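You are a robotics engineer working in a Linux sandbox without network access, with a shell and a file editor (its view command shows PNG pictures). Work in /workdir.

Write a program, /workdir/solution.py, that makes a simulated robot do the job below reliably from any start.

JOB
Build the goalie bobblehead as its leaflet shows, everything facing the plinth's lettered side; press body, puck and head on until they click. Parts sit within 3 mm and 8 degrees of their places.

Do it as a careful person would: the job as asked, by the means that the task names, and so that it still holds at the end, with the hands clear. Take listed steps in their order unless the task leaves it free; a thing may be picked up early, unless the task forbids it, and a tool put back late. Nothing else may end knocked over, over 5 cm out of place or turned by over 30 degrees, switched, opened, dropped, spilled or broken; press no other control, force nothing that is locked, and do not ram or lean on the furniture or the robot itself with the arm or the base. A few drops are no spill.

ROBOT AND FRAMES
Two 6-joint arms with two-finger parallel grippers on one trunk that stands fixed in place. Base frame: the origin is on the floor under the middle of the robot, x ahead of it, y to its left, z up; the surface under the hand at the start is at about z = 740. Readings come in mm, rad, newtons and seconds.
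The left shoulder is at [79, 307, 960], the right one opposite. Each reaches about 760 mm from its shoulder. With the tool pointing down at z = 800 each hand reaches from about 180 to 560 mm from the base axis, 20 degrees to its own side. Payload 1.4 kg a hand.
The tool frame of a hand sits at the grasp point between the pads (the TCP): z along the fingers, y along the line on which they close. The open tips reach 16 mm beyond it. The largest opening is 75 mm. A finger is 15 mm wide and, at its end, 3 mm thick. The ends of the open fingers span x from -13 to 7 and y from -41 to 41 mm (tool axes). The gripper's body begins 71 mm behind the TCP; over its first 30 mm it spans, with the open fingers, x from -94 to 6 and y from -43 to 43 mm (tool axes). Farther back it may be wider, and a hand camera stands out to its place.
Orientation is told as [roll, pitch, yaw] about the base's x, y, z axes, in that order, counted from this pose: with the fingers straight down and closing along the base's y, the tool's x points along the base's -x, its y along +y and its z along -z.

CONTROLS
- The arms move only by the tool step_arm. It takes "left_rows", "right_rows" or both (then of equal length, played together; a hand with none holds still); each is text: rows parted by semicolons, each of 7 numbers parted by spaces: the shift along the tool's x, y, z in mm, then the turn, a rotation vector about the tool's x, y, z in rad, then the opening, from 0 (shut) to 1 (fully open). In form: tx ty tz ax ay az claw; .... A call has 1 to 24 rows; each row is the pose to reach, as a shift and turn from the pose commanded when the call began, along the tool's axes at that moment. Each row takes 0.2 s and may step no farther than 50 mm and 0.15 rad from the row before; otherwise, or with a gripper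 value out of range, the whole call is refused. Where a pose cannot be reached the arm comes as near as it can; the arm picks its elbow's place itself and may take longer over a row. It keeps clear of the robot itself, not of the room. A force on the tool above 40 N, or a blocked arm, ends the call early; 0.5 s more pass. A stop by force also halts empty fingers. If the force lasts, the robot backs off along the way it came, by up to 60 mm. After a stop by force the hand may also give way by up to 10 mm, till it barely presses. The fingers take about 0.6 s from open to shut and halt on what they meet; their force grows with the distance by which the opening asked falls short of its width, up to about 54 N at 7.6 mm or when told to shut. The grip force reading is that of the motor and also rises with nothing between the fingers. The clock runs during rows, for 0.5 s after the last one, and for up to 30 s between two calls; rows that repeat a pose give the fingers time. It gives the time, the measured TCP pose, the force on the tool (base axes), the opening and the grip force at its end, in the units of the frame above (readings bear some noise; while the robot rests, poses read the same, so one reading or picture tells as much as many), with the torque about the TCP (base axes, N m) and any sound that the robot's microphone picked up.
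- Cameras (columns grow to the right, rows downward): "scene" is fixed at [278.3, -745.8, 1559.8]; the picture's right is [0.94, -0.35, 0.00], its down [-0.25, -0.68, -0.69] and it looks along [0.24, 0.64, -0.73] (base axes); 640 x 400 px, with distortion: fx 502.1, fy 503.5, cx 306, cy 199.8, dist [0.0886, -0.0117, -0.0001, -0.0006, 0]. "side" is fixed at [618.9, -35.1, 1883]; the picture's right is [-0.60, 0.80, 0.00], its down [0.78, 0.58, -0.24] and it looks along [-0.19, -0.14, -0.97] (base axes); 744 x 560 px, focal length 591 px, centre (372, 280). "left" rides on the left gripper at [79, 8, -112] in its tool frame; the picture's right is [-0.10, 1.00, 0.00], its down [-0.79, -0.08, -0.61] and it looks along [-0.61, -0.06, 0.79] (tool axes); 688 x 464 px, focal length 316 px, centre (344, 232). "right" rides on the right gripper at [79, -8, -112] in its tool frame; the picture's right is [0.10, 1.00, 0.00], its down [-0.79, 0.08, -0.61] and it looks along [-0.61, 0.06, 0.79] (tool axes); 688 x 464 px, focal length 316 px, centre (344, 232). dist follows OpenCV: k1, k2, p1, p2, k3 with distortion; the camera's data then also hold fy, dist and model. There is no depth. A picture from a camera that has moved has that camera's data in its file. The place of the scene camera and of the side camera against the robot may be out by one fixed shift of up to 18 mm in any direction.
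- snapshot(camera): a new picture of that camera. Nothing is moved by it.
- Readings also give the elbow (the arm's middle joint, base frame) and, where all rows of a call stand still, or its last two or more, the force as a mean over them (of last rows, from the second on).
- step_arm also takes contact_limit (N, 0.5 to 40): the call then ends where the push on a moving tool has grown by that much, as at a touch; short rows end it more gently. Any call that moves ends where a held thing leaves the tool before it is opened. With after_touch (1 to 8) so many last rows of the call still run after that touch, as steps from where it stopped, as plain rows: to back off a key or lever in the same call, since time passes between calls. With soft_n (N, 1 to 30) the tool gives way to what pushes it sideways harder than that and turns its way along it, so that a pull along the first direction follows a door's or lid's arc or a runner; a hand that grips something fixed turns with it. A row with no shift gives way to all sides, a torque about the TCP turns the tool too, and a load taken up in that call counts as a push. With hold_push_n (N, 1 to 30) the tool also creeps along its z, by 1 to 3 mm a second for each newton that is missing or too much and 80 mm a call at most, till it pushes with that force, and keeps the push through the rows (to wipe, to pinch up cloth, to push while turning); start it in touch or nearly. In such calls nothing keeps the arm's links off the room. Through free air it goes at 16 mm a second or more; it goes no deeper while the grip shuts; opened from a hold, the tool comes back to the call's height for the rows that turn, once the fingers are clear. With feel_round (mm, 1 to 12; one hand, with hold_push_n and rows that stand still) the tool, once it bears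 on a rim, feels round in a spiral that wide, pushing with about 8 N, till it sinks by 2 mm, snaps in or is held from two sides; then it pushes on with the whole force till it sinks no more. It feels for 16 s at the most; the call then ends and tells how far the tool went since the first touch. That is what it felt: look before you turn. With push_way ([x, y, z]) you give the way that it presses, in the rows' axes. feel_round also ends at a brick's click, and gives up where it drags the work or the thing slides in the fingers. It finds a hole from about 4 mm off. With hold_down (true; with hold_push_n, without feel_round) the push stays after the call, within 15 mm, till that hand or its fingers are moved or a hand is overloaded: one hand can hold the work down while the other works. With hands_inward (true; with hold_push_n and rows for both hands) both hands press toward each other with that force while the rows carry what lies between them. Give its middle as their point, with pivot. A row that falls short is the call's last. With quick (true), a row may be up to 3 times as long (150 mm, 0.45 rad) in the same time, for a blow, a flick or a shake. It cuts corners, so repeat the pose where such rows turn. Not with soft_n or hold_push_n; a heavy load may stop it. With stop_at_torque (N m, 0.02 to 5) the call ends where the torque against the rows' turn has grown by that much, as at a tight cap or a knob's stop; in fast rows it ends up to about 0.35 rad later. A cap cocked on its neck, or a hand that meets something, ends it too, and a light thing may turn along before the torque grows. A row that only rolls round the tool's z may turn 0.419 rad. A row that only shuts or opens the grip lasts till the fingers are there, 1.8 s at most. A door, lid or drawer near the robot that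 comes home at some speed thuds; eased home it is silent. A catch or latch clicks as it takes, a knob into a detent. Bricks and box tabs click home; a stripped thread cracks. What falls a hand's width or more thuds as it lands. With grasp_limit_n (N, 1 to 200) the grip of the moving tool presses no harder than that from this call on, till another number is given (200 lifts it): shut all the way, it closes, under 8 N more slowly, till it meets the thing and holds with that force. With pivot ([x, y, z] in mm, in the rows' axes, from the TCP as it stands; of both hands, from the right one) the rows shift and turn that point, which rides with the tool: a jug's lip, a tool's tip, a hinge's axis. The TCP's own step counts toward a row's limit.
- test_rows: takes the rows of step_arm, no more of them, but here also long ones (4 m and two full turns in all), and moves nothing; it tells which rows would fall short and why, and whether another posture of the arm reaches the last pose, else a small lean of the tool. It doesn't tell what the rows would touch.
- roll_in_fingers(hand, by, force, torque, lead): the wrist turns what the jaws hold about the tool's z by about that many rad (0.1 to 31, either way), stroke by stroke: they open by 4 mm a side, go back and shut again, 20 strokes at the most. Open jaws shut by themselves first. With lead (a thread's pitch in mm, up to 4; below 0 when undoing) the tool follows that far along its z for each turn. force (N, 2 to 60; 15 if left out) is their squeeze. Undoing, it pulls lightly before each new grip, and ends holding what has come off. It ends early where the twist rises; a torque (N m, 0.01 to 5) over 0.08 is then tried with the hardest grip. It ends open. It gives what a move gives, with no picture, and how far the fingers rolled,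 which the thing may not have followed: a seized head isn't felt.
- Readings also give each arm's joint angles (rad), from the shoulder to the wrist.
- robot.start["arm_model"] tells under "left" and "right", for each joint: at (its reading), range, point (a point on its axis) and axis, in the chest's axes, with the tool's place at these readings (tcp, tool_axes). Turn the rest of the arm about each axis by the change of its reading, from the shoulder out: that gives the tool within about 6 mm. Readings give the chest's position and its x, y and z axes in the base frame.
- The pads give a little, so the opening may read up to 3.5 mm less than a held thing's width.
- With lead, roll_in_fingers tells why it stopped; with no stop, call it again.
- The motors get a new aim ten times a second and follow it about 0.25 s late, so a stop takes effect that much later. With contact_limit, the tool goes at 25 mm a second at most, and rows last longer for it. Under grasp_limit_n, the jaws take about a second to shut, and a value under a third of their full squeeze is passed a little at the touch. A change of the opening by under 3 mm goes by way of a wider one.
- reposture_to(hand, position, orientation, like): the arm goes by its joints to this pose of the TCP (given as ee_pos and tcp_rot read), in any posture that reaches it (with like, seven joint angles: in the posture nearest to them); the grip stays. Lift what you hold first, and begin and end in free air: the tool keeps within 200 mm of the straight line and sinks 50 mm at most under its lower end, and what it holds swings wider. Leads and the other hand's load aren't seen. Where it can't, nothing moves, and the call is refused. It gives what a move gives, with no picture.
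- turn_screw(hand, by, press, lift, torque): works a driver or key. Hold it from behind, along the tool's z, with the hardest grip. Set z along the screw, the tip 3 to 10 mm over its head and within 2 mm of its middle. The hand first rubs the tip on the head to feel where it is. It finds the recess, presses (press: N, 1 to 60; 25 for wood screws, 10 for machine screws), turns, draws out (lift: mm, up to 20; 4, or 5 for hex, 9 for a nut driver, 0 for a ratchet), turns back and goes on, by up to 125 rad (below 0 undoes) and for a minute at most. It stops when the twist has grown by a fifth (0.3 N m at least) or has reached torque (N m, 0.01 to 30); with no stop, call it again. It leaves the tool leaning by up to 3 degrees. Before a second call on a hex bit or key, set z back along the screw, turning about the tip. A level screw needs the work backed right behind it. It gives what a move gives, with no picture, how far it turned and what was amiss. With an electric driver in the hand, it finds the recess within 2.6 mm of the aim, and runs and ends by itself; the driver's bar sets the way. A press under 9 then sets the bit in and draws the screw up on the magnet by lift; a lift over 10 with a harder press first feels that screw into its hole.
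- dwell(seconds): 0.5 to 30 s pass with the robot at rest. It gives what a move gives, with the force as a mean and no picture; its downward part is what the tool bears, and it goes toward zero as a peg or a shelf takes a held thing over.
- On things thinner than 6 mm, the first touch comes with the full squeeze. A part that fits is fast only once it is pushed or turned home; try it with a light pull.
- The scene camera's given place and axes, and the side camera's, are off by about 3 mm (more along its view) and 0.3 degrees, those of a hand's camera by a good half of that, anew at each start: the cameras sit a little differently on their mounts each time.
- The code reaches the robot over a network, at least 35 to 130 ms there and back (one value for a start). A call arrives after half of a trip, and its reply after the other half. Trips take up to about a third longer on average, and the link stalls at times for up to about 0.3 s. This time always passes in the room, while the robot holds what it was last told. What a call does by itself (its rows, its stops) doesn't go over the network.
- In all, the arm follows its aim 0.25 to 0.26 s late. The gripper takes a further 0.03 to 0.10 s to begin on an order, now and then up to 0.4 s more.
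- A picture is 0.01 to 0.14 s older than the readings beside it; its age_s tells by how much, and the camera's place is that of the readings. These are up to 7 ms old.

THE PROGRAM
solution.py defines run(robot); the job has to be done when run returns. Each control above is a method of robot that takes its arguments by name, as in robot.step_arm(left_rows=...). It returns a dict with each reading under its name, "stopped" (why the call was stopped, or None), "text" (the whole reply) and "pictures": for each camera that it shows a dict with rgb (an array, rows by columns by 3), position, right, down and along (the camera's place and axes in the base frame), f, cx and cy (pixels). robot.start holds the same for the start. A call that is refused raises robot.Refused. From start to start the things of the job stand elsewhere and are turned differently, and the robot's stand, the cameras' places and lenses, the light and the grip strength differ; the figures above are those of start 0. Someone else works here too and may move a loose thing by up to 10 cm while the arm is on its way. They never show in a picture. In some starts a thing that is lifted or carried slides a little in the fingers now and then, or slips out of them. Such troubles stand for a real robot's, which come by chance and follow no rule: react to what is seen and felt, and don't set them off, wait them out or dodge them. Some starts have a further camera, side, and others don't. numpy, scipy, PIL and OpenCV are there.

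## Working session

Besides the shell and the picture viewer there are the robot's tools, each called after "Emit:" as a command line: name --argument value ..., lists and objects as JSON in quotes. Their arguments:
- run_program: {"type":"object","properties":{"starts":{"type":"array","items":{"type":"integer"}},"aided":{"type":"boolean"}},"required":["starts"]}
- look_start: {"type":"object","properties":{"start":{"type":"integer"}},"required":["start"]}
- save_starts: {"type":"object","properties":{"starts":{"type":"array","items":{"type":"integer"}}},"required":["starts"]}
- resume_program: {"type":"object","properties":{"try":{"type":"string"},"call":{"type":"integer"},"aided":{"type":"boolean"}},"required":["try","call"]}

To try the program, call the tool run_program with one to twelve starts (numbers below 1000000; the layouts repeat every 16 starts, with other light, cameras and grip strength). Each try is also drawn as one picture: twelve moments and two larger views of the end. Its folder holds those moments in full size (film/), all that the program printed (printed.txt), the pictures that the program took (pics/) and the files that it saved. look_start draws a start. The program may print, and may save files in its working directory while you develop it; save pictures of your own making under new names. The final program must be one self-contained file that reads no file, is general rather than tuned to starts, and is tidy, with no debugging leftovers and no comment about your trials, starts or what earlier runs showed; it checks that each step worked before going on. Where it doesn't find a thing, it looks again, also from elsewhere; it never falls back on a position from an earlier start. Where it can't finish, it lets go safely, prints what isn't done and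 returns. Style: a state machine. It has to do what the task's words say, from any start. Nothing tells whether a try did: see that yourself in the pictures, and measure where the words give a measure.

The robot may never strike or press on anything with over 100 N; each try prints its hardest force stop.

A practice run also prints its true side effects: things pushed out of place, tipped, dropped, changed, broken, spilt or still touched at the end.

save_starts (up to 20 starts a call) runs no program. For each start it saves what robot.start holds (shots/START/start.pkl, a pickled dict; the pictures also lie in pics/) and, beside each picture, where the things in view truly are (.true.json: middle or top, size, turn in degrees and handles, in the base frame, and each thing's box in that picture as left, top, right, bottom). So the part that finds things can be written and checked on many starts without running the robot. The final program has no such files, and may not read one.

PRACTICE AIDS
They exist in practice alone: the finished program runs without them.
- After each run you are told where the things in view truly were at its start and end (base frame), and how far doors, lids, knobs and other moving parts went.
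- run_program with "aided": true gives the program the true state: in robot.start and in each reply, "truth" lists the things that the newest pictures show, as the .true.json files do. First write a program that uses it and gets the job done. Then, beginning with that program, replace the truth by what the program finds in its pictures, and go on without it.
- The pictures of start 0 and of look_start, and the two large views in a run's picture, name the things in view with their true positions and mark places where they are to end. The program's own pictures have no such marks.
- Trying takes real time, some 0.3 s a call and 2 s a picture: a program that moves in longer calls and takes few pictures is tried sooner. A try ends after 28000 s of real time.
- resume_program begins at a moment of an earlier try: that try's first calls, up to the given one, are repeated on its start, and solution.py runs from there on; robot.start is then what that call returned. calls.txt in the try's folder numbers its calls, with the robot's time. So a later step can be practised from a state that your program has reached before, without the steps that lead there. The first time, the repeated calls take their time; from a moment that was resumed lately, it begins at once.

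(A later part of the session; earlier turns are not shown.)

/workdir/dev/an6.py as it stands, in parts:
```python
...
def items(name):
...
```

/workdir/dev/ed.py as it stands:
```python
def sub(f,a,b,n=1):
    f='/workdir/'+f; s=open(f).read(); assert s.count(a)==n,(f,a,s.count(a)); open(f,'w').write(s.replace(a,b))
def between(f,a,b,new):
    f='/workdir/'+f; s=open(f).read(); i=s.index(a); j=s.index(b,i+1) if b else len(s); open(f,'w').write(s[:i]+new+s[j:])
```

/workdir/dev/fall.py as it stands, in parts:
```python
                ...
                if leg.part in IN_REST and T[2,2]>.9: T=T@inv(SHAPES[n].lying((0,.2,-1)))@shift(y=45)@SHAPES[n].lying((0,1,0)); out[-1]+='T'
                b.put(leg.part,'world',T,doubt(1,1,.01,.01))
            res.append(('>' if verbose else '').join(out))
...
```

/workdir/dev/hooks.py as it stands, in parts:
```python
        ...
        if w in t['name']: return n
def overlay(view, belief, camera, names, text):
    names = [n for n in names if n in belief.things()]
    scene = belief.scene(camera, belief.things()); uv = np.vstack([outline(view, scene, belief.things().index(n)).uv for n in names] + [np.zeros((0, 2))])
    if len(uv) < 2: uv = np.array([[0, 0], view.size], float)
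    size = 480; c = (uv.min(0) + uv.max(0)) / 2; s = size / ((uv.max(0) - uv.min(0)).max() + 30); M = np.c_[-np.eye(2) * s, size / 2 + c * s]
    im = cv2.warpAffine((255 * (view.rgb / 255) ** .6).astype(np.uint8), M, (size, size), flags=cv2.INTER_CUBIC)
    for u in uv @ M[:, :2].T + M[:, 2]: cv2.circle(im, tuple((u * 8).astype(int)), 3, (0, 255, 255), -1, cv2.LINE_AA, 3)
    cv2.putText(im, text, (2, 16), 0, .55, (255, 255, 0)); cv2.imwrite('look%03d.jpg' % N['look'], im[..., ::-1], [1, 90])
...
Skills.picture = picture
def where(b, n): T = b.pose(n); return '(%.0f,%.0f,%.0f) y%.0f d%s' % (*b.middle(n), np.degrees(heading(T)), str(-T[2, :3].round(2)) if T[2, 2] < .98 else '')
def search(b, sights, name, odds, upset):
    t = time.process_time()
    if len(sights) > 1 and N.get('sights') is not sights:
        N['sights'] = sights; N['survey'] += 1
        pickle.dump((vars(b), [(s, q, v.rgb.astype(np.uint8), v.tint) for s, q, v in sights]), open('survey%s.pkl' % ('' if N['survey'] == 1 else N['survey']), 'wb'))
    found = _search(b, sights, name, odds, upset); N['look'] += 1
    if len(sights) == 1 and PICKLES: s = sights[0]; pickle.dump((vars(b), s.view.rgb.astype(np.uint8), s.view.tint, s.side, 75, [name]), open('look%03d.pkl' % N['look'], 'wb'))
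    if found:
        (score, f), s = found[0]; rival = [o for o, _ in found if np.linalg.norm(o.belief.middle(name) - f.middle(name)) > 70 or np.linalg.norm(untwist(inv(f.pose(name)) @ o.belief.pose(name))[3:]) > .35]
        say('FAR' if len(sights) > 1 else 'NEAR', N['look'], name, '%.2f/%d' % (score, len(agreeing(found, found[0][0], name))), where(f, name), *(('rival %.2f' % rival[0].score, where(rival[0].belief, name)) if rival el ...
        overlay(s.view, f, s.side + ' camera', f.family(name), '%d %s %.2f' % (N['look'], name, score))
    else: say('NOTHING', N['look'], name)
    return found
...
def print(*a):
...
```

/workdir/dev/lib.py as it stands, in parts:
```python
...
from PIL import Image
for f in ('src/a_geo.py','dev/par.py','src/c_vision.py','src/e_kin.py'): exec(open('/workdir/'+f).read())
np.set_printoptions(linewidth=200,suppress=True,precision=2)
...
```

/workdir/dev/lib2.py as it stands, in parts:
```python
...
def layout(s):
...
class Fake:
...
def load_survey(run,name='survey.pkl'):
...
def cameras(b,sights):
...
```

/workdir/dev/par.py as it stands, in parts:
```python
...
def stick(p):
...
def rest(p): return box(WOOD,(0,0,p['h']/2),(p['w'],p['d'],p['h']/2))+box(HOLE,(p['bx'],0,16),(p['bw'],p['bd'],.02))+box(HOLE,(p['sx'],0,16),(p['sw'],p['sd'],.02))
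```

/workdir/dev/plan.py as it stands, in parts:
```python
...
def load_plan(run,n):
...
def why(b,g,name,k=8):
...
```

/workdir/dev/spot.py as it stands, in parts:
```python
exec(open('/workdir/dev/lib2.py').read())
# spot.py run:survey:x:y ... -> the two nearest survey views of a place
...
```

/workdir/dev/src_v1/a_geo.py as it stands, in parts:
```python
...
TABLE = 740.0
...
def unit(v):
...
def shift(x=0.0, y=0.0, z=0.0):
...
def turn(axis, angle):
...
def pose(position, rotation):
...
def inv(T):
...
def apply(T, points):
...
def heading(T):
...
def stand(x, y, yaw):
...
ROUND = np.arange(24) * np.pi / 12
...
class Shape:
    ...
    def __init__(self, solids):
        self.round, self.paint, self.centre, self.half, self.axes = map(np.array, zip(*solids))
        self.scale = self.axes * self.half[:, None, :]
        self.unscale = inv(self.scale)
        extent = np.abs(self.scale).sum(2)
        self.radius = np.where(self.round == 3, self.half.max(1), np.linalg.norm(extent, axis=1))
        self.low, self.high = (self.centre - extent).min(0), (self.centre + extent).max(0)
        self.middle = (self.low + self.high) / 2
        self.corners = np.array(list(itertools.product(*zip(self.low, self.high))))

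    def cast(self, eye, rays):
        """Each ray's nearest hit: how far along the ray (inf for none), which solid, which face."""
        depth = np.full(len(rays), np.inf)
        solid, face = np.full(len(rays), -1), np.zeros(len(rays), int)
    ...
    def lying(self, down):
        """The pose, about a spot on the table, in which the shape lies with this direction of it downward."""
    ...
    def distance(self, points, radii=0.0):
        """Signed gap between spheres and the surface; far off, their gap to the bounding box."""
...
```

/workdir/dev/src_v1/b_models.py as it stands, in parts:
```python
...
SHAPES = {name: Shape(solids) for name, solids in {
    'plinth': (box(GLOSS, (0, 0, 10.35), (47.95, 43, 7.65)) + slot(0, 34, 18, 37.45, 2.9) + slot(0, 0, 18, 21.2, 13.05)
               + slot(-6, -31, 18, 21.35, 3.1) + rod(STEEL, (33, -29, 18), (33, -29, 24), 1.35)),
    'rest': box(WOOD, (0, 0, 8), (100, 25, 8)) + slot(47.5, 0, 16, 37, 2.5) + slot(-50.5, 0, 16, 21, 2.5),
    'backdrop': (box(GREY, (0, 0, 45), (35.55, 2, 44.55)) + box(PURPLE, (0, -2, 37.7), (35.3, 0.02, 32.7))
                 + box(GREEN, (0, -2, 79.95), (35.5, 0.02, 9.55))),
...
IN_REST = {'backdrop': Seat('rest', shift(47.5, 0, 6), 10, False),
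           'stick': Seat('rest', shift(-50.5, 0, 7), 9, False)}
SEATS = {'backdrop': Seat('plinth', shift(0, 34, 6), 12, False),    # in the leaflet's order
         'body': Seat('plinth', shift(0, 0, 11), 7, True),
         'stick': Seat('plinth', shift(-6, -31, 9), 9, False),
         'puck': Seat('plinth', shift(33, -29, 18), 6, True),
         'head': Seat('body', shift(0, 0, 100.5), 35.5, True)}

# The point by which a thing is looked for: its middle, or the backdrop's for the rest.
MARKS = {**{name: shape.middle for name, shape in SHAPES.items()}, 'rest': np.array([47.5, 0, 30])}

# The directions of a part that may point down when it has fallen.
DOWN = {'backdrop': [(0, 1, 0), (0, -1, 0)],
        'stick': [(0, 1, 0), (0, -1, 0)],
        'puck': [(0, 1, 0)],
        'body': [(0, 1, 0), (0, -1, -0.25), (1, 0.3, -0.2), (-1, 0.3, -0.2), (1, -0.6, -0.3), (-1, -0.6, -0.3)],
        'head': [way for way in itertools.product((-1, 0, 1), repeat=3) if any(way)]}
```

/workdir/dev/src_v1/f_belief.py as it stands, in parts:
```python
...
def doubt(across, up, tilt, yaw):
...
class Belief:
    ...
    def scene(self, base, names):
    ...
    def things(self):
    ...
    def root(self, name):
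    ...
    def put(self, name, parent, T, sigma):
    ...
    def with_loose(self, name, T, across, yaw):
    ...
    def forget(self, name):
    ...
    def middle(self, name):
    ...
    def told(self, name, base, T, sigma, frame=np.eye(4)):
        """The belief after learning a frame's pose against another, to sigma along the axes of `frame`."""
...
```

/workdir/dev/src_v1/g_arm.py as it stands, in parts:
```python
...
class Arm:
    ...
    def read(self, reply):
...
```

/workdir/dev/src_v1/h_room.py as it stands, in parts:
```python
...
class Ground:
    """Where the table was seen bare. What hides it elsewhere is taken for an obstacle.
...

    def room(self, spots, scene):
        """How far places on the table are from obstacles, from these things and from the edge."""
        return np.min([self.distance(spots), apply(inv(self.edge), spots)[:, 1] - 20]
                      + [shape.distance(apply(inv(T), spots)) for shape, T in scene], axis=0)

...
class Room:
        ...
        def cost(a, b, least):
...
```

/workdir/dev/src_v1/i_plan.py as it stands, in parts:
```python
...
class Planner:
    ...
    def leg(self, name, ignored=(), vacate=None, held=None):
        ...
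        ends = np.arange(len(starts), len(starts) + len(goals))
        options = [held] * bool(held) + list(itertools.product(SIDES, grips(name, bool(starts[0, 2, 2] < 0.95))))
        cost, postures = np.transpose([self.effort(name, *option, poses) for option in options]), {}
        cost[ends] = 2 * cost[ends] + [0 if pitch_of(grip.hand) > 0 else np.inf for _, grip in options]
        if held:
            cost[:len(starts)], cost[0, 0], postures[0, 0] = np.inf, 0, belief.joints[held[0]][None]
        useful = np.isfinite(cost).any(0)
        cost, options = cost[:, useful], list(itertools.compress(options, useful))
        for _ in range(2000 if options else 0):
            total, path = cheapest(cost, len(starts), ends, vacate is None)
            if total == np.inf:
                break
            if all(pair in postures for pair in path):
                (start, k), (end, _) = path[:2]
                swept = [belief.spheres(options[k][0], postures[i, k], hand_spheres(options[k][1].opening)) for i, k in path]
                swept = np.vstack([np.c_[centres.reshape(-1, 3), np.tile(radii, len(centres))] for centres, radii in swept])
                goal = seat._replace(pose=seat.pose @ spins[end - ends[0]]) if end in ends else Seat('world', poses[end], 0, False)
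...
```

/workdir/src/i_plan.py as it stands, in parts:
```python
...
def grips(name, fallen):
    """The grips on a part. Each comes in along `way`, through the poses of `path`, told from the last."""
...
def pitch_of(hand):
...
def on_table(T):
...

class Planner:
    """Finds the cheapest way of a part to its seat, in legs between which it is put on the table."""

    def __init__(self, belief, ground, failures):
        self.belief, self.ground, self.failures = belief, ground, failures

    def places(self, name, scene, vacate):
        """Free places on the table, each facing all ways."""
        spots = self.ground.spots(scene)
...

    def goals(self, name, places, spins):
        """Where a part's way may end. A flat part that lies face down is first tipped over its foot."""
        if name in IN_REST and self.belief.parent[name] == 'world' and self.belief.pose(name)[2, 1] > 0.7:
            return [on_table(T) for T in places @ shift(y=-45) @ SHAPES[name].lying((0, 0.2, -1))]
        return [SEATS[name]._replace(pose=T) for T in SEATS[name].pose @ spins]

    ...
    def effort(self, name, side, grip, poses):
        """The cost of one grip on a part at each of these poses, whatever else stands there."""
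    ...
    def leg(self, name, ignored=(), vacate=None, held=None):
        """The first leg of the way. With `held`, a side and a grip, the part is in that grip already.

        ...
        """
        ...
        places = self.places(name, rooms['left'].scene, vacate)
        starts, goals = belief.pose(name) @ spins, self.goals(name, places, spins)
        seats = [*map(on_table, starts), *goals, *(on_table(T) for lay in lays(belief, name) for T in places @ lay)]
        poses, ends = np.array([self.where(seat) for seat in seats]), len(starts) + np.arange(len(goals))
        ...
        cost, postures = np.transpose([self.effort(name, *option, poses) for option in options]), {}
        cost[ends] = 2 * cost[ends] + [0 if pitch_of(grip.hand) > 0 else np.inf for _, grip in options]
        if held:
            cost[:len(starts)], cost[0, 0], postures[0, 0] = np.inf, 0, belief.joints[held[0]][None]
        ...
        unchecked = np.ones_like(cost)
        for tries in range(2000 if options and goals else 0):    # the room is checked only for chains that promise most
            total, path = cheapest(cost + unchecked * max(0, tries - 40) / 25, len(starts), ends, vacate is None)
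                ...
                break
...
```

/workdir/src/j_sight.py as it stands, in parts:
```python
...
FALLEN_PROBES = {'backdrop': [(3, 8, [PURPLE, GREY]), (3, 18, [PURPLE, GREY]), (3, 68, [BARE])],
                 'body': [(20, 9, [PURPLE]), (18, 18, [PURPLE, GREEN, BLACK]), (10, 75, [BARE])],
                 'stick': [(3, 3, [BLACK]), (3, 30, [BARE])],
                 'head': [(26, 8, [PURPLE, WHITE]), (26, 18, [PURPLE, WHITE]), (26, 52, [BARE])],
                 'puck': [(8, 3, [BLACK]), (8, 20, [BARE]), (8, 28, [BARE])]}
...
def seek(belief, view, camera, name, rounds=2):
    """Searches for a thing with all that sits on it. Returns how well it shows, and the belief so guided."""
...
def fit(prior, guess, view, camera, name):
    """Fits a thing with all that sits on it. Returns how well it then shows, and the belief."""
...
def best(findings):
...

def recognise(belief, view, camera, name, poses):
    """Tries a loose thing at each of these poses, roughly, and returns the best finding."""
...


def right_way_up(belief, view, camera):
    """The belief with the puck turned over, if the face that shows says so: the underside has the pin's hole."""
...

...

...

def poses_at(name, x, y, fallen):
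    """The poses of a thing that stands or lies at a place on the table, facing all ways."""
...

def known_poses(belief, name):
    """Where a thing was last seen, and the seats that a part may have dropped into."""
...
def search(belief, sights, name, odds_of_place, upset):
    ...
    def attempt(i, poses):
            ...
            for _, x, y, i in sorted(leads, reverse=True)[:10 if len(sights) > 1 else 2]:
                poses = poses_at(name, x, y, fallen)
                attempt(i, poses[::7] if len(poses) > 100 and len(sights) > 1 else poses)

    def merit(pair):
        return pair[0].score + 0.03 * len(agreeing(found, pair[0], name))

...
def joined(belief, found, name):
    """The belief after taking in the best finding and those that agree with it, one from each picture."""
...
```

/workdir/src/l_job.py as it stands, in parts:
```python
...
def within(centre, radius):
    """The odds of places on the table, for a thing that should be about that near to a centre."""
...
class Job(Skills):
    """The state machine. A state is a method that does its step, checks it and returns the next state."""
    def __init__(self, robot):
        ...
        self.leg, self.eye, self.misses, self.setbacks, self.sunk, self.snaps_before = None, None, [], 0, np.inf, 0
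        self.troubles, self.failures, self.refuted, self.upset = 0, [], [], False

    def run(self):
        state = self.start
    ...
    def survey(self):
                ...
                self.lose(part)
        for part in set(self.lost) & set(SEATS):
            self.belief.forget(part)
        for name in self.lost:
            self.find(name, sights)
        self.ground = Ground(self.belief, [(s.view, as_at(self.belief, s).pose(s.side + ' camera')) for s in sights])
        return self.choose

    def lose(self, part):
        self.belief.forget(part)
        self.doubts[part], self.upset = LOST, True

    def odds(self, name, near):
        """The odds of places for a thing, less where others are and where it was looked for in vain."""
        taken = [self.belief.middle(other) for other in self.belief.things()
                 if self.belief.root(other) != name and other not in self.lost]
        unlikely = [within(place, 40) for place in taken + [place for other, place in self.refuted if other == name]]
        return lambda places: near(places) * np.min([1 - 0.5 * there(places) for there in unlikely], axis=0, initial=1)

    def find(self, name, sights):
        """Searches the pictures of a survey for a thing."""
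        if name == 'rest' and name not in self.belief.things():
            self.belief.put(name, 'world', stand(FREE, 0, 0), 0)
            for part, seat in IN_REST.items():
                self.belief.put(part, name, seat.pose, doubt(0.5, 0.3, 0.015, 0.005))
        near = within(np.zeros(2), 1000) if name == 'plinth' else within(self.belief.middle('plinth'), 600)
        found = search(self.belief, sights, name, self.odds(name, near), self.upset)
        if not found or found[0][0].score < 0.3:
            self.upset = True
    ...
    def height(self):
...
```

View /tmp/crop.png

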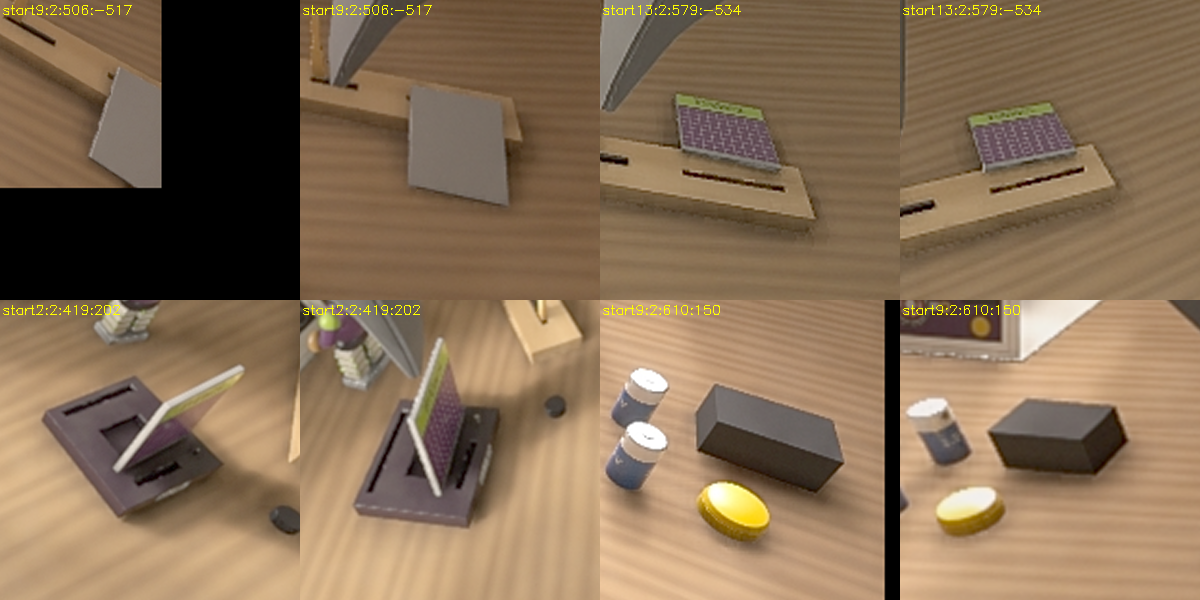

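```bash
cd /workdir && python3 - <<'EOF'
exec(open('dev/ed.py').read())
sub('src/a_geo.py',"""        self.corners = np.array(list(itertools.product(*zip(self.low, self.high))))
""","""        self.corners = np.array(list(itertools.product(*zip(self.low, self.high))))
        cube, curved = np.array(list(itertools.product((-1.0, 0, 1), repeat=3))), np.arange(3) < self.round[:, None, None]
        skin = np.where(curved, unit(cube * curved), cube)
        self.skin = (self.centre[:, None] + skin @ self.scale.transpose(0, 2, 1)).reshape(-1, 3)
""")
sub('src/b_models.py',"""# The point by which a thing is looked for: its middle, or the backdrop's for the rest.
MARKS = {**{name: shape.middle for name, shape in SHAPES.items()}, 'rest': np.array([47.5, 0, 30])}""","""# The point by which a thing is looked for: its middle, the backdrop's for the rest, the blade's for the stick.
MARKS = {name: shape.middle for name, shape in SHAPES.items()}
MARKS.update(rest=np.array([47.5, 0, 30]), stick=np.array([0, 0, 6.0]))""")
sub('src/b_models.py',"""DOWN = {'backdrop': [(0, 1, 0), (0, -1, 0)],
        'stick': [(0, 1, 0), (0, -1, 0)],""","""DOWN = {'backdrop': [(0, 1, 0), (0, -1, 0), (0, 0, -1)],
        'stick': [(0, 1, 0), (0, -1, 0), (0, 0, -1)],""")
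between('src/j_sight.py',"def recognise(","def right_way_up",'''def settled(belief, camera, name, T):
    """A part's pose, slid along the line of sight to where it rests on the table, the plinth or the rest."""
    way = unit(belief.pose(camera)[:3, 3] - apply(T, MARKS[name]))
    poses = shift(*np.outer(way, np.arange(-60, 120, 2.0))) @ T
    points = apply(poses, SHAPES[name].skin)
    gaps = [points[..., 2] - TABLE]
    gaps += [shape.distance(apply(inv(base), points)) for shape, base in belief.scene('world', ['plinth', 'rest'])]
    return poses[np.argmax(np.min(gaps, axis=(0, 2)) > -0.8)]


def recognise(belief, view, camera, name, poses):
    """Tries a loose thing at each of these poses, roughly, and returns the best finding."""
    trials = [seek(belief.with_loose(name, T, 15, 0.2), view, camera, name, 1) for T in poses]
    findings = []
    for (_, guess), T in sorted(zip(trials, poses), key=lambda pair: -pair[0][0])[:3 + len(poses) // 20]:
        prior = belief.with_loose(name, shift(*(guess.pose(name) - T)[:2, 3]) @ T, 30, 0.3)
        guess = prior.told(name, camera, guess.pose(name, camera), doubt(3, 3, 0.1, 0.1))
        finding = fit(prior, seek(guess, view, camera, name, 2)[1], view, camera, name)
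        if name in SEATS and T[2, 2] < 0.95:
            prior = belief.with_loose(name, settled(belief, camera, name, finding.belief.pose(name)), 10, 0.1)
            finding = fit(prior, seek(prior, view, camera, name, 2)[1], view, camera, name)
        findings.append(finding)
    return best(findings)


''')
between('src/j_sight.py',"def poses_at(","def known_poses",'''def poses_at(belief, camera, name, x, y, fallen):
    """The poses of a thing that stands, or has fallen, where a place on the table shows; it faces all ways."""
    turns = 1 if name == 'puck' and not fallen else 12 if name in ('puck', 'head') and fallen else 16
    places = stand(x, y, np.arange(turns) * 2 * np.pi / turns)
    if not fallen:
        return places @ shift(*-MARKS[name][:2])
    lays = [pose((0, 0, FALLEN_PROBES[name][0][0]), SHAPES[name].lying(down)[:3, :3]) for down in DOWN[name]]
    return [settled(belief, camera, name, T) for lay in lays for T in places @ lay @ shift(*-MARKS[name])]


''')
sub('src/j_sight.py',"poses = poses_at(name, x, y, fallen)","poses = poses_at(beliefs[i], sights[i].side + ' camera', name, x, y, fallen)")
sub('src/l_job.py',"""        self.troubles, self.failures, self.refuted, self.upset = 0, [], [], False
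""","""        self.troubles, self.failures, self.refuted, self.upset = 0, [], [], False
        self.first_ground, self.last_places = None, {}
""")
sub('src/l_job.py',"""        for part in set(self.lost) & set(SEATS):
            self.belief.forget(part)
""","""        for part in set(self.lost) & set(SEATS) & set(self.belief.things()):
            self.lose(part)
""")
sub('src/l_job.py',"""        return self.choose

    def lose(self, part):
""","""        self.first_ground = self.first_ground or self.ground
        return self.choose

    def lose(self, part):
        self.last_places[part] = self.belief.middle(part)
""")
between('src/l_job.py',"    def odds(self","    def find(self",'''    def odds(self, name, near):
        """The odds of places for a thing: less where others are, where it was looked for in vain, and far from
        where it was lost; least where something else stood from the first."""
        taken = [self.belief.middle(other) for other in self.belief.things()
                 if self.belief.root(other) != name and other not in self.lost]
        taken += [place for other, place in self.refuted if other == name]

        def odds_of_place(places):
            odds = near(places) * np.min([1 - 0.5 * within(place, 40)(places) for place in taken], axis=0, initial=1)
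            if name in self.last_places:
                odds = odds * (0.4 + 0.6 * within(self.last_places[name], 250)(places))
            return odds * (0.05 + 0.95 * self.first_ground.bare(places) if self.first_ground else 1)

        return odds_of_place

''')
sub('src/h_room.py',"""    def room(self, spots""","""    def bare(self, places):
        cells = np.clip((places - self.CORNER[:2]) / self.CELL + 0.5, 0, np.array(self.CELLS[:2]) - 1).astype(int)
        return self.height[cells[..., 0], cells[..., 1]] < 0

    def room(self, spots""")
EOF
cat > dev/refind.py <<'EOF'
exec(open('/workdir/dev/lib2.py').read())
exec(open('/workdir/dev/hooks.py').read().split('def overlay')[0].split('\n',4)[0])
def where(b, n): T = b.pose(n); return '(%.0f,%.0f,%.0f) y%.0f d%s' % (*apply(T,SHAPES[n].middle), np.degrees(heading(T)), str(-T[2, :3].round(2)) if T[2, 2] < .98 else '')
for a in sys.argv[1:]:
    run,sv,name,x,y=a.split(':'); s=int(run.split('start')[1])%16; b,sights=load_survey(run,'survey%s.pkl'%sv); b1,s1=load_survey(run)
    for n,T in layout(s).items(): b1.put(n,'world',T,0)
    j=Job(Fake(s)); j.belief=b; j.doubts.clear(); j.first_ground=Ground(b1,cameras(b1,s1)); j.last_places[name]=np.array([float(x),float(y),0]); t=time.time()
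    found=search(b,sights,name,j.odds(name,within(b.middle('plinth'),600)),True)
    print(a,'%.0fs'%(time.time()-t),*['\n   %.2f %s'%(f.score,where(f.belief,name)) for f,_ in found[:3]],'\n   joined',where(joined(b,found,name),name),flush=True)
EOF
timeout 500 python3 dev/refind.py 027_start9:2:backdrop:546:-523 027_start13:2:backdrop:518:-525 & timeout 500 python3 dev/refind.py 027_start2:2:backdrop:430:200 026_start5:3:stick:379:-361 > /tmp/f2.txt 2>&1; wait; cat /tmp/f2.txt
```

```text
027_start9:2:backdrop:546:-523 199s 
   0.88 (511,-521,755) y79 d[ 0.04 -0.98 -0.22] 
   0.83 (512,-520,754) y-100 d[-0.06 -0.96  0.26] 
   0.81 (516,-523,752) y-99 d[-0.01 -0.97  0.25] 
   joined (510,-520,756) y79 d[ 0.04 -0.98 -0.22]
027_start13:2:backdrop:518:-525 158s 
   0.78 (596,-516,753) y-99 d[-0.03  0.98  0.2 ] 
   0.77 (604,-516,752) y-99 d[-0.03  0.98  0.19] 
   0.77 (604,-517,752) y-99 d[-0.03  0.98  0.19] 
   joined (599,-515,756) y-98 d[-0.01  0.98  0.2 ]
027_start2:2:backdrop:430:200 201s 
   0.74 (410,205,804) y-42 d 
   0.74 (410,205,803) y-42 d 
   0.71 (414,205,792) y-40 d 
   joined (409,205,804) y-42 d
026_start5:3:stick:379:-361 145s 
   0.87 (330,-311,743) y-65 d[-0.03  1.    0.02] 
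   0.82 (331,-311,742) y-64 d[-0.    1.    0.01] 
   0.80 (332,-305,743) y-64 d[0.02 1.   0.02] 
   joined (330,-311,741) y-64 d[0.02 1.   0.02]
```

```bash
cd /workdir && python3 - <<'EOF'
exec(open('dev/ed.py').read())
sub('src/j_sight.py',"""                attempt(i, poses[::7] if len(poses) > 100 and len(sights) > 1 else poses)
""","""                attempt(i, poses[::7] if len(poses) > 100 and len(sights) > 1 else poses)
                if fallen and sum(finding.score > 0.7 for finding, _ in found) >= min(3, len(sights)):
                    break
""")
EOF
cat > /tmp/pk.py <<'EOF'
import sys; sys.argv=['x']
exec(open('/workdir/dev/plan.py').read())
b,g,n=load_plan('025_start42',90); why(b,g,n,5); print([ (round(x.hand[2,3],1),round(float(pitch_of(x.hand)),2),x.cost) for x in grips('puck',True) if x.cost][::3])
_c=cheapest; K=[0]
def cheapest(cost,*a):
    K[0]+=1; r=_c(cost,*a)
    if K[0]==1: print(cost.shape,np.isfinite(cost[:24]).any(0).sum(),r)
    return r
print(Planner(b,g,[]).leg(n),K)
P=Planner(b,g,[]); pl=P.places(n,b.scene('world',['plinth']),None)
for lay in [b.pose(n)]+lays(b,n):
    T=(pl@lay if lay[2,3]<100 else lay@turn('z',ROUND)); ok=[(round(float(pitch_of(x.hand)),2),x.cost) for x in grips(n,True) if np.isfinite(P.effort(n,'right',x,T)).any()]; print(-lay[2,:3],ok)
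EOF
python3 /tmp/pk.py | cut -c1-600
```

```text
puck [ 334.98 -120.25  750.  ] [-0. -0.  1.] -9.534435726094896
18 reachable
gap 6.3 (no ground 6.3) m0.85 e2.9 right z-11 p-3.05 world p0.09
gap 6.3 (no ground 6.3) m0.73 e3.4 right z-10 p3.05 world p-0.09
gap 5.9 (no ground 5.9) m0.72 e2.6 right z-11 p-2.90 world p0.24
gap 5.8 (no ground 5.8) m0.56 e3.9 right z-9 p2.90 world p-0.24
gap 5.6 (no ground 5.6) m0.60 e2.6 right z-10 p-2.75 world p0.39
[(np.float64(18.7), 0.1, 5), (np.float64(17.7), 0.55, 5), (np.float64(13.9), 1.0, 5), (np.float64(10.6), 1.28, 5), (np.float64(-10.7), -3.05, 5), (np.float64(-9.7), -2.6, 5), (np.float64(-6.0), -2.15, 5), (np.float64(-0.3), -1.7, 5), (np.float64(6.2), -1.25, 5), (np.float64(12.3), -0.8, 5), (np.float64(16.8), -0.35, 5), (np.float64(6.8), 1.55, 5), (np.float64(0.2), 2.0, 5), (np.float64(-5.6), 2.45, 5), (np.float64(-9.5), 2.9, 5)]
(1056, 128) 36 (inf, [])
None [1]
[-0. -0.  1.] [(-3.05, 0), (-2.9, 0), (-2.75, 0), (-2.6, 0), (-2.45, 0), (-2.3, 0), (2.9, 0), (3.05, 0), (-3.05, 5), (-2.9, 5), (-2.75, 5), (-2.6, 5), (-2.45, 5), (-2.3, 5), (2.6, 5), (2.75, 5), (2.9, 5), (3.05, 5)]
[-0. -0. -1.] [(0.1, 0), (0.25, 0), (0.4, 0), (0.55, 0), (0.7, 0), (0.85, 0), (-0.5, 0), (-0.35, 0), (-0.2, 0), (-0.05, 0), (0.1, 5), (0.25, 5), (0.4, 5), (0.55, 5), (0.7, 5), (0.85, 5), (-0.5, 5), (-0.35, 5), (-0.2, 5), (-0.05, 5)]
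[-0. -0.  1.] [(-3.05, 0), (-2.9, 0), (-2.75, 0), (-2.6, 0), (-2.45, 0), (-2.3, 0), (2.9, 0), (3.05, 0), (-3.05, 5), (-2.9, 5), (-2.75, 5), (-2.6, 5), (-2.45, 5), (-2.3, 5), (2.6, 5), (2.75, 5), (2.9, 5), (3.05, 5)]
[-0.  1.  0.] [(1.0, 0), (1.1, 0), (1.2, 0), (1.28, 0), (1.35, 0), (1.42, 0), (1.55, 0), (1.7, 0), (1.85, 0), (2.0, 0), (2.15, 0), (2.3, 0), (2.45, 0), (1.0, 5), (1.1, 5), (1.2, 5), (1.28, 5), (1.35, 5), (1.42, 5), (1.55, 5), (1.7, 5), (1.85, 5), (2.0, 5), (2.15, 5), (2.3, 5), (2.45, 5)]
```

```bash
cd /workdir && python3 - <<'EOF'
exec(open('dev/ed.py').read())
between('src/i_plan.py',"    def goals(self","    def where(",'')
sub('src/i_plan.py',"class Planner:",'''def tips_over(belief, name):
    """The poses from which a flat part that lies the wrong way up falls on to a better side when let go."""
    _, back, top = -belief.pose(name)[2, :3]
    if belief.parent[name] == 'world' and name in IN_REST and back < -0.7:
        return [shift(y=-45) @ SHAPES[name].lying((0, 0.2, -1))]
    if belief.parent[name] == 'world' and name == 'puck' and top > -0.7:
        return [SHAPES[name].lying((0, s, 0.38 if top > 0.7 else -1.3)) for s in (-1, 1)]
    return []


class Planner:''')
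sub('src/i_plan.py',"""        starts, goals = belief.pose(name) @ spins, self.goals(name, places, spins)
""","""        starts, goals = belief.pose(name) @ spins, [on_table(T) for lay in tips_over(belief, name) for T in places @ lay]
        goals = goals or [SEATS[name]._replace(pose=T) for T in SEATS[name].pose @ spins]
""")
sub('src/i_plan.py',"""        cost[ends] = 2 * cost[ends] + [0 if pitch_of(grip.hand) > 0 else np.inf for _, grip in options]
""","""        if goals[0].depth:
            cost[ends] = 2 * cost[ends] + [0 if pitch_of(grip.hand) > 0 else np.inf for _, grip in options]
""")
sub('src/i_plan.py',"if options and goals else","if options else")
sub('dev/fall.py',"                b.put(leg.part,'world',T","                if leg.part=='puck' and .1<abs(T[2,2])<.95: T=stand(*T[:2,3],heading(T))@SHAPES[n].lying((0,0,-1) if T[2,2]>0 else (0,np.sign(-T[2,1]),0)); out[-1]+='T'\n                b.put(leg.part,'world',T")
EOF
timeout 400 python3 dev/fall.py 025_start42 puck 4 v & timeout 500 python3 dev/fall.py 025_start41 head 2 v > /tmp/f2.txt; wait; cat /tmp/f2.txt
```

```text
puck (0, 1, 0) 26s r z14 p-0.80 c20T>r z20 p0.70 c22 | l z1 p2.30 c35>l z11 p1.55 c15T>r z20 p0.70 c22 | head r z46 p0.40 c24>r z12 p-0.95 c16T>r z20 p0.70 c22 | r z11 p1.55 c15T>r z20 p0.70 c22
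puck (0, 0, 1) 31s r z-8 p2.75 c24T>r z11 p1.55 c15T>r z20 p0.70 c22 | r z-8 p2.75 c24T>r z11 p1.55 c15T>r z20 p0.70 c22 | r z-8 p2.75 c24T>r z11 p1.55 c15T>r z20 p0.70 c22 | r z-8 p2.75 c24T>r z11 p1.55 c15T>r z20 p0.70 c22
head (0, 0, 1) 87s r z39 p2.60 c98>l z42 p-2.30 c80>l z43 p1.20 c51 | r z40 p-2.90 c93>l z42 p-2.30 c80>l z43 p1.20 c51
head (0, 1, 0) 11s r z47 p-1.10 c63>l z43 p1.20 c51 | r z47 p-1.10 c63>l z43 p1.20 c51
head (0, -1, -0.5) 8s r z47 p-0.20 c26>r z45 p0.55 c12 | r z43 p1.10 c43>l z47 p-0.20 c26>r z45 p0.55 c12
head (1, 0, -0.5) 4s r z47 p-0.35 c26>r z45 p0.55 c12 | r z43 p1.00 c26>r z45 p0.55 c12
head (0, 1, -0.6) 3s r z45 p0.70 c16 | r z45 p0.70 c16
head (1, 1, 1) 7s r z44 p-1.70 c31>l z43 p1.00 c18 | r z45 p-1.55 c32>l z43 p1.00 c18
```

```bash
cd /workdir; ls; wc -l src/*.py; cat build.sh; cat dev/hooks.py; cat dev/drop.py
```

```text
__pycache__
build.sh
dev
ev.sh
log.sh
pics
runs
shots
solution.py
src
start0
sum.sh
   222 src/a_geo.py
    76 src/b_models.py
   254 src/c_vision.py
    94 src/e_kin.py
   163 src/f_belief.py
   101 src/g_arm.py
   155 src/h_room.py
   214 src/i_plan.py
   221 src/j_sight.py
   161 src/k_skills.py
   483 src/l_job.py
  2144 total
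#!/bin/bash
cd /workdir; cat src/*.py > solution.py; for f in "$@"; do cat dev/$f.py >> solution.py; done; python3 -m py_compile solution.py && wc -l solution.py


# ---- development hooks
CAP = [330]
import sys, pickle, time, traceback, os, builtins
np.set_printoptions(linewidth=220, suppress=True, precision=2)
LOG = open('log.txt', 'w'); N = dict(call=0, look=0, survey=0); TRUTH = {}; PICKLES = True; T0 = time.process_time()
def say(*a): LOG.write('[%d] ' % N['call'] + ' '.join(map(str, a)) + '\n'); LOG.flush()
def mm(v): return np.r_[np.round(v[:3], 1), np.round(np.degrees(v[3:]), 1)]
class Spy:
    def __init__(s, robot): s.r = robot; s.start = robot.start; s.Refused = robot.Refused; s.last = s.job = None; s.note(robot.start)
    def note(s, r):
        for t in r.get('truth') or []:
            o = TRUTH.get(t['name']); TRUTH[t['name']] = t
            if o and 'tilt' in t and short(t) and s.job and not (s.job.holding and s.job.leg.part == short(t)) and (np.abs(np.subtract(o['centre'], t['centre'])).max() > 4 or abs(t.get('tilt', 0) - o.get('tilt', 0)) > 9): say('TRUTH', short(t), o['centre'], o['yaw'], '->', t['centre'], t['yaw'], 'tilt', t.get('tilt'), t['foot_top_z'])
    def __getattr__(s, name):
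        def call(**k):
            r = getattr(s.r, name)(**k); N['call'] += 1; N['call'] > CAP[0] and sys.exit(); s.last = {**(s.last or {}), **r}; s.note(r)
            extra = [l for l in r['text'].splitlines() if not l.startswith(('time', 'left_', 'right_', 'chest')) and l.strip() and 'joints allow' not in l and 'stops so far' not in l] if name != 'snapshot' else []
            if extra: say('TEXT', *extra)
            return r
        return call
def short(t):
    for w, n in (('bobblehead plinth','plinth'),('goalie body','body'),('bear head','head'),('backdrop board','backdrop'),('goalie stick','stick'),('tiny puck','puck')):
        if w in t['name']: return n
def overlay(view, belief, camera, names, text):
    names = [n for n in names if n in belief.things()]
    scene = belief.scene(camera, belief.things()); uv = np.vstack([outline(view, scene, belief.things().index(n)).uv for n in names] + [np.zeros((0, 2))])
    if len(uv) < 2: uv = np.array([[0, 0], view.size], float)
    size = 480; c = (uv.min(0) + uv.max(0)) / 2; s = size / ((uv.max(0) - uv.min(0)).max() + 30); M = np.c_[-np.eye(2) * s, size / 2 + c * s]
    im = cv2.warpAffine((255 * (view.rgb / 255) ** .6).astype(np.uint8), M, (size, size), flags=cv2.INTER_CUBIC)
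    for u in uv @ M[:, :2].T + M[:, 2]: cv2.circle(im, tuple((u * 8).astype(int)), 3, (0, 255, 255), -1, cv2.LINE_AA, 3)
    cv2.putText(im, text, (2, 16), 0, .55, (255, 255, 0)); cv2.imwrite('look%03d.jpg' % N['look'], im[..., ::-1], [1, 90])
_look, _again, _steer, _search, _drive, _press = Skills.look, find_again, Skills.steer, search, Arm.drive, Skills.press; SCORES = []; DRIVES = []
def find_again(b, view, cam, name, *a):
    r = _again(b, view, cam, name, *a); SCORES.append('%s %.2f %s' % (name, r[0], mm(untwist(inv(b.pose(name, cam)) @ r[1].pose(name, cam))))); return r
_pic = Skills.picture
def picture(self, arm): N['view'] = _pic(self, arm); return N['view']
Skills.picture = picture
def where(b, n): T = b.pose(n); return '(%.0f,%.0f,%.0f) y%.0f d%s' % (*b.middle(n), np.degrees(heading(T)), str(-T[2, :3].round(2)) if T[2, 2] < .98 else '')
def search(b, sights, name, odds, upset):
    t = time.process_time()
    if len(sights) > 1 and N.get('sights') is not sights:
        N['sights'] = sights; N['survey'] += 1
        pickle.dump((vars(b), [(s, q, v.rgb.astype(np.uint8), v.tint) for s, q, v in sights]), open('survey%s.pkl' % ('' if N['survey'] == 1 else N['survey']), 'wb'))
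    found = _search(b, sights, name, odds, upset); N['look'] += 1
    if len(sights) == 1 and PICKLES: s = sights[0]; pickle.dump((vars(b), s.view.rgb.astype(np.uint8), s.view.tint, s.side, 75, [name]), open('look%03d.pkl' % N['look'], 'wb'))
    if found:
        (score, f), s = found[0]; rival = [o for o, _ in found if np.linalg.norm(o.belief.middle(name) - f.middle(name)) > 70 or np.linalg.norm(untwist(inv(f.pose(name)) @ o.belief.pose(name))[3:]) > .35]
        say('FAR' if len(sights) > 1 else 'NEAR', N['look'], name, '%.2f/%d' % (score, len(agreeing(found, found[0][0], name))), where(f, name), *(('rival %.2f' % rival[0].score, where(rival[0].belief, name)) if rival else ()), '%.0fs' % (time.process_time() - t))
        overlay(s.view, f, s.side + ' camera', f.family(name), '%d %s %.2f' % (N['look'], name, score))
    else: say('NOTHING', N['look'], name)
    return found
def drive(self, rows, lead, *a):
    q0, c0, lag = self.q, self.command, self.lag.copy(); _drive(self, rows, lead, *a); DRIVES.append((N['call'], self.side, len(rows), q0, c0, rows[-1], self.command, self.q, lag))
Arm.drive = drive
def press(self, arm, part, goal, force):
    h0 = self.height(); _press(self, arm, part, goal, force)
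    say('press', force, 'h %.1f -> %.1f' % (h0, self.height()), -self.miss(arm, self.belief.local[part], goal)[:2].round(1), 'F', np.array(arm.reply[arm.side + '_contact_force']))
Skills.press = press
def print(*a):
    say('PRINT', *a)
def look(self, arm, *names, **k):
    N['look'] += 1; SCORES.clear(); b0 = self.belief.moved(); cam = arm.side + ' camera'
    try: return _look(self, arm, *names, **k)
    finally:
        view = N['view']; say('look', N['look'], arm.side[0], *SCORES)
        pickle.dump((vars(b0), view.rgb.astype(np.uint8), view.tint, arm.side, arm.width, names), open('look%03d.pkl' % N['look'], 'wb')) if PICKLES else 0
        overlay(view, self.belief, cam, [m for n in names if n in SHAPES for m in self.belief.family(self.belief.root(n))], '%d %s' % (N['look'], ' '.join(names)))
Skills.look = look
_inp = Job.measure
def measure(self, part, *a):
    SCORES.clear(); _inp(self, part, *a); say('measure' if part in self.measures else 'AMISS', *SCORES)
Job.measure = measure
def steer(self, arm, point, goal, tol):
    m0, c0 = self.miss(arm, point, goal), N['call']; ok = _steer(self, arm, point, goal, tol); ok or N['call'] - c0 < 3 or say('steer', N['call'] - c0, mm(m0), '->', mm(self.miss(arm, point, goal)), '%.1f' % np.abs(tol @ self.miss(arm, point, goal)).max()); return ok
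Skills.steer = steer
_low = Skills.lower
def lower(self, arm, point, d):
    _low(self, arm, point, d); self.leg.part in self.belief.things() and say('lower', mm(untwist(inv(self.mouth()) @ self.belief.pose(self.leg.part))), 'w=%.1f' % arm.width)
Skills.lower = lower
_fin = Arm.fingers
def fingers(self, opening):
    _fin(self, opening); opening or say('shut', self.width)
Arm.fingers = fingers
_ground = Ground.__init__
def ground(self, b, views):
    _ground(self, b, views); cv2.imwrite('ground%d.png' % N['survey'], np.clip(self.height[::-1, ::-1] * .8 + 20 * self.inside[::-1, ::-1], 0, 255).astype(np.uint8))
Ground.__init__ = ground
_leg = Planner.leg
def leg(self, name, *a, **k):
    N['plan'] = N.get('plan', 0) + 1; t = time.process_time(); r = _leg(self, name, *a, **k)
    if not r or self.belief.pose(name)[2, 2] < .95: pickle.dump((vars(self.belief), vars(self.ground), name), open('plan%02d.pkl' % N['plan'], 'wb')); say('plan', N['plan'], name, r and round(r.cost), '%.0fs' % (time.process_time() - t))
    return r
Planner.leg = leg
def traced(name):
    f = getattr(Job, name)
    def g(self, *a):
        leg = self.leg
        if name == 'reach' or name == 'set_down': more = '%s %s to %s %s z%.0f p%.2f c%.0f' % (leg.side, leg.part, leg.seat.base, '' if leg.seat.depth else '(%.0f,%.0f up%.1f)' % (*leg.seat.pose[:2, 3], leg.seat.pose[2, 2]), leg.grip.hand[2, 3], pitch_of(leg.grip.hand), leg.cost)
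        elif name == 'release': more = '%s misses %s' % (leg.part, np.round(self.misses, 1).tolist())
        else: more = 'w=%.1f' % self.arm.width if leg else ''
        say('==', name, 't=%.0f/%.0f' % ((self.robot.last or {'time': 0})['time'], time.process_time() - T0), more)
        return f(self, *a)
    g.__name__ = name; setattr(Job, name, g)
def run(robot):
    for n in 'survey choose reach set_down release recover regauge abandon let_go review finish'.split(): traced(n)
    try: spy = Spy(robot); spy.job = Job(spy); spy.job.run()
    except SystemExit: pass
    except BaseException: say(traceback.format_exc()); builtins.print(traceback.format_exc()[-150:])
    pickle.dump(DRIVES, open('drives.pkl', 'wb'))

# ---- development harness: lets parts fall on purpose, to practise the recovery
DROP_PARTS = ['backdrop']; DROP_KINDS = ('lift', 'carry'); STOP_AFTER = 'backdrop'
DROP = dict(armed=None, done=set(), rng=None, kind={})
_getattr = Spy.__getattr__
def _ga(s, name):
    call = _getattr(s, name)
    if name != 'step_arm': return call
    def step(**k):
        key = [n for n in k if n.endswith('_rows')][0]; rows = [r.split() for r in k[key].split(';')]
        if DROP['armed'] is None or len(rows) < 7 or not s.job.holding or not key.startswith(s.job.leg.side): return call(**k)
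        n = min(int(DROP['armed'] * len(rows)), 17, len(rows) - 3); DROP['armed'] = None; part = s.job.leg.part; DROP['done'].add(part)
        wide = '%.3f' % min(1, (s.job.arm.width + 14) / 75)
        rows = rows[:n] + [r[:6] + [wide] for r in (rows[n], rows[n + 1], rows[n + 1], rows[n + 1])] + [rows[n + 1][:6] + ['0']] * 3
        r = dict(call(**{key: ';'.join(map(' '.join, rows))})); r['stopped'] = 'DROPPED %s (%s)' % (part, DROP['kind'][part]); return r
    return step
Spy.__getattr__ = _ga
def _wrap(name, kind, lo, hi):
    f = getattr(Job, name)
    def g(self):
        if DROP['rng'] is None:
            DROP['rng'] = np.random.default_rng(int(self.robot.start['pictures']['left']['rgb'].sum()))
            DROP['kind'] = {p: DROP['rng'].choice(DROP_KINDS) for p in SEATS}
        part = self.leg.part
        if part in DROP_PARTS and part not in DROP['done'] and DROP['kind'][part] == kind and self.leg.seat.depth: DROP['armed'] = DROP['rng'].uniform(lo, hi)
        try: return f(self)
        finally: DROP['armed'] = None
    g.__name__ = name; setattr(Job, name, g)
_wrap('grasp', 'lift', .4, .8); _wrap('carry', 'carry', .25, .8)
_rel = Job.release
def release(self):
    part, seated = self.leg.part, self.leg.seat.base in ('plinth', 'body'); nxt = _rel(self)
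    if seated: self.troubles = 0
    return self.finish if seated and part == STOP_AFTER else nxt
Job.release = release
```

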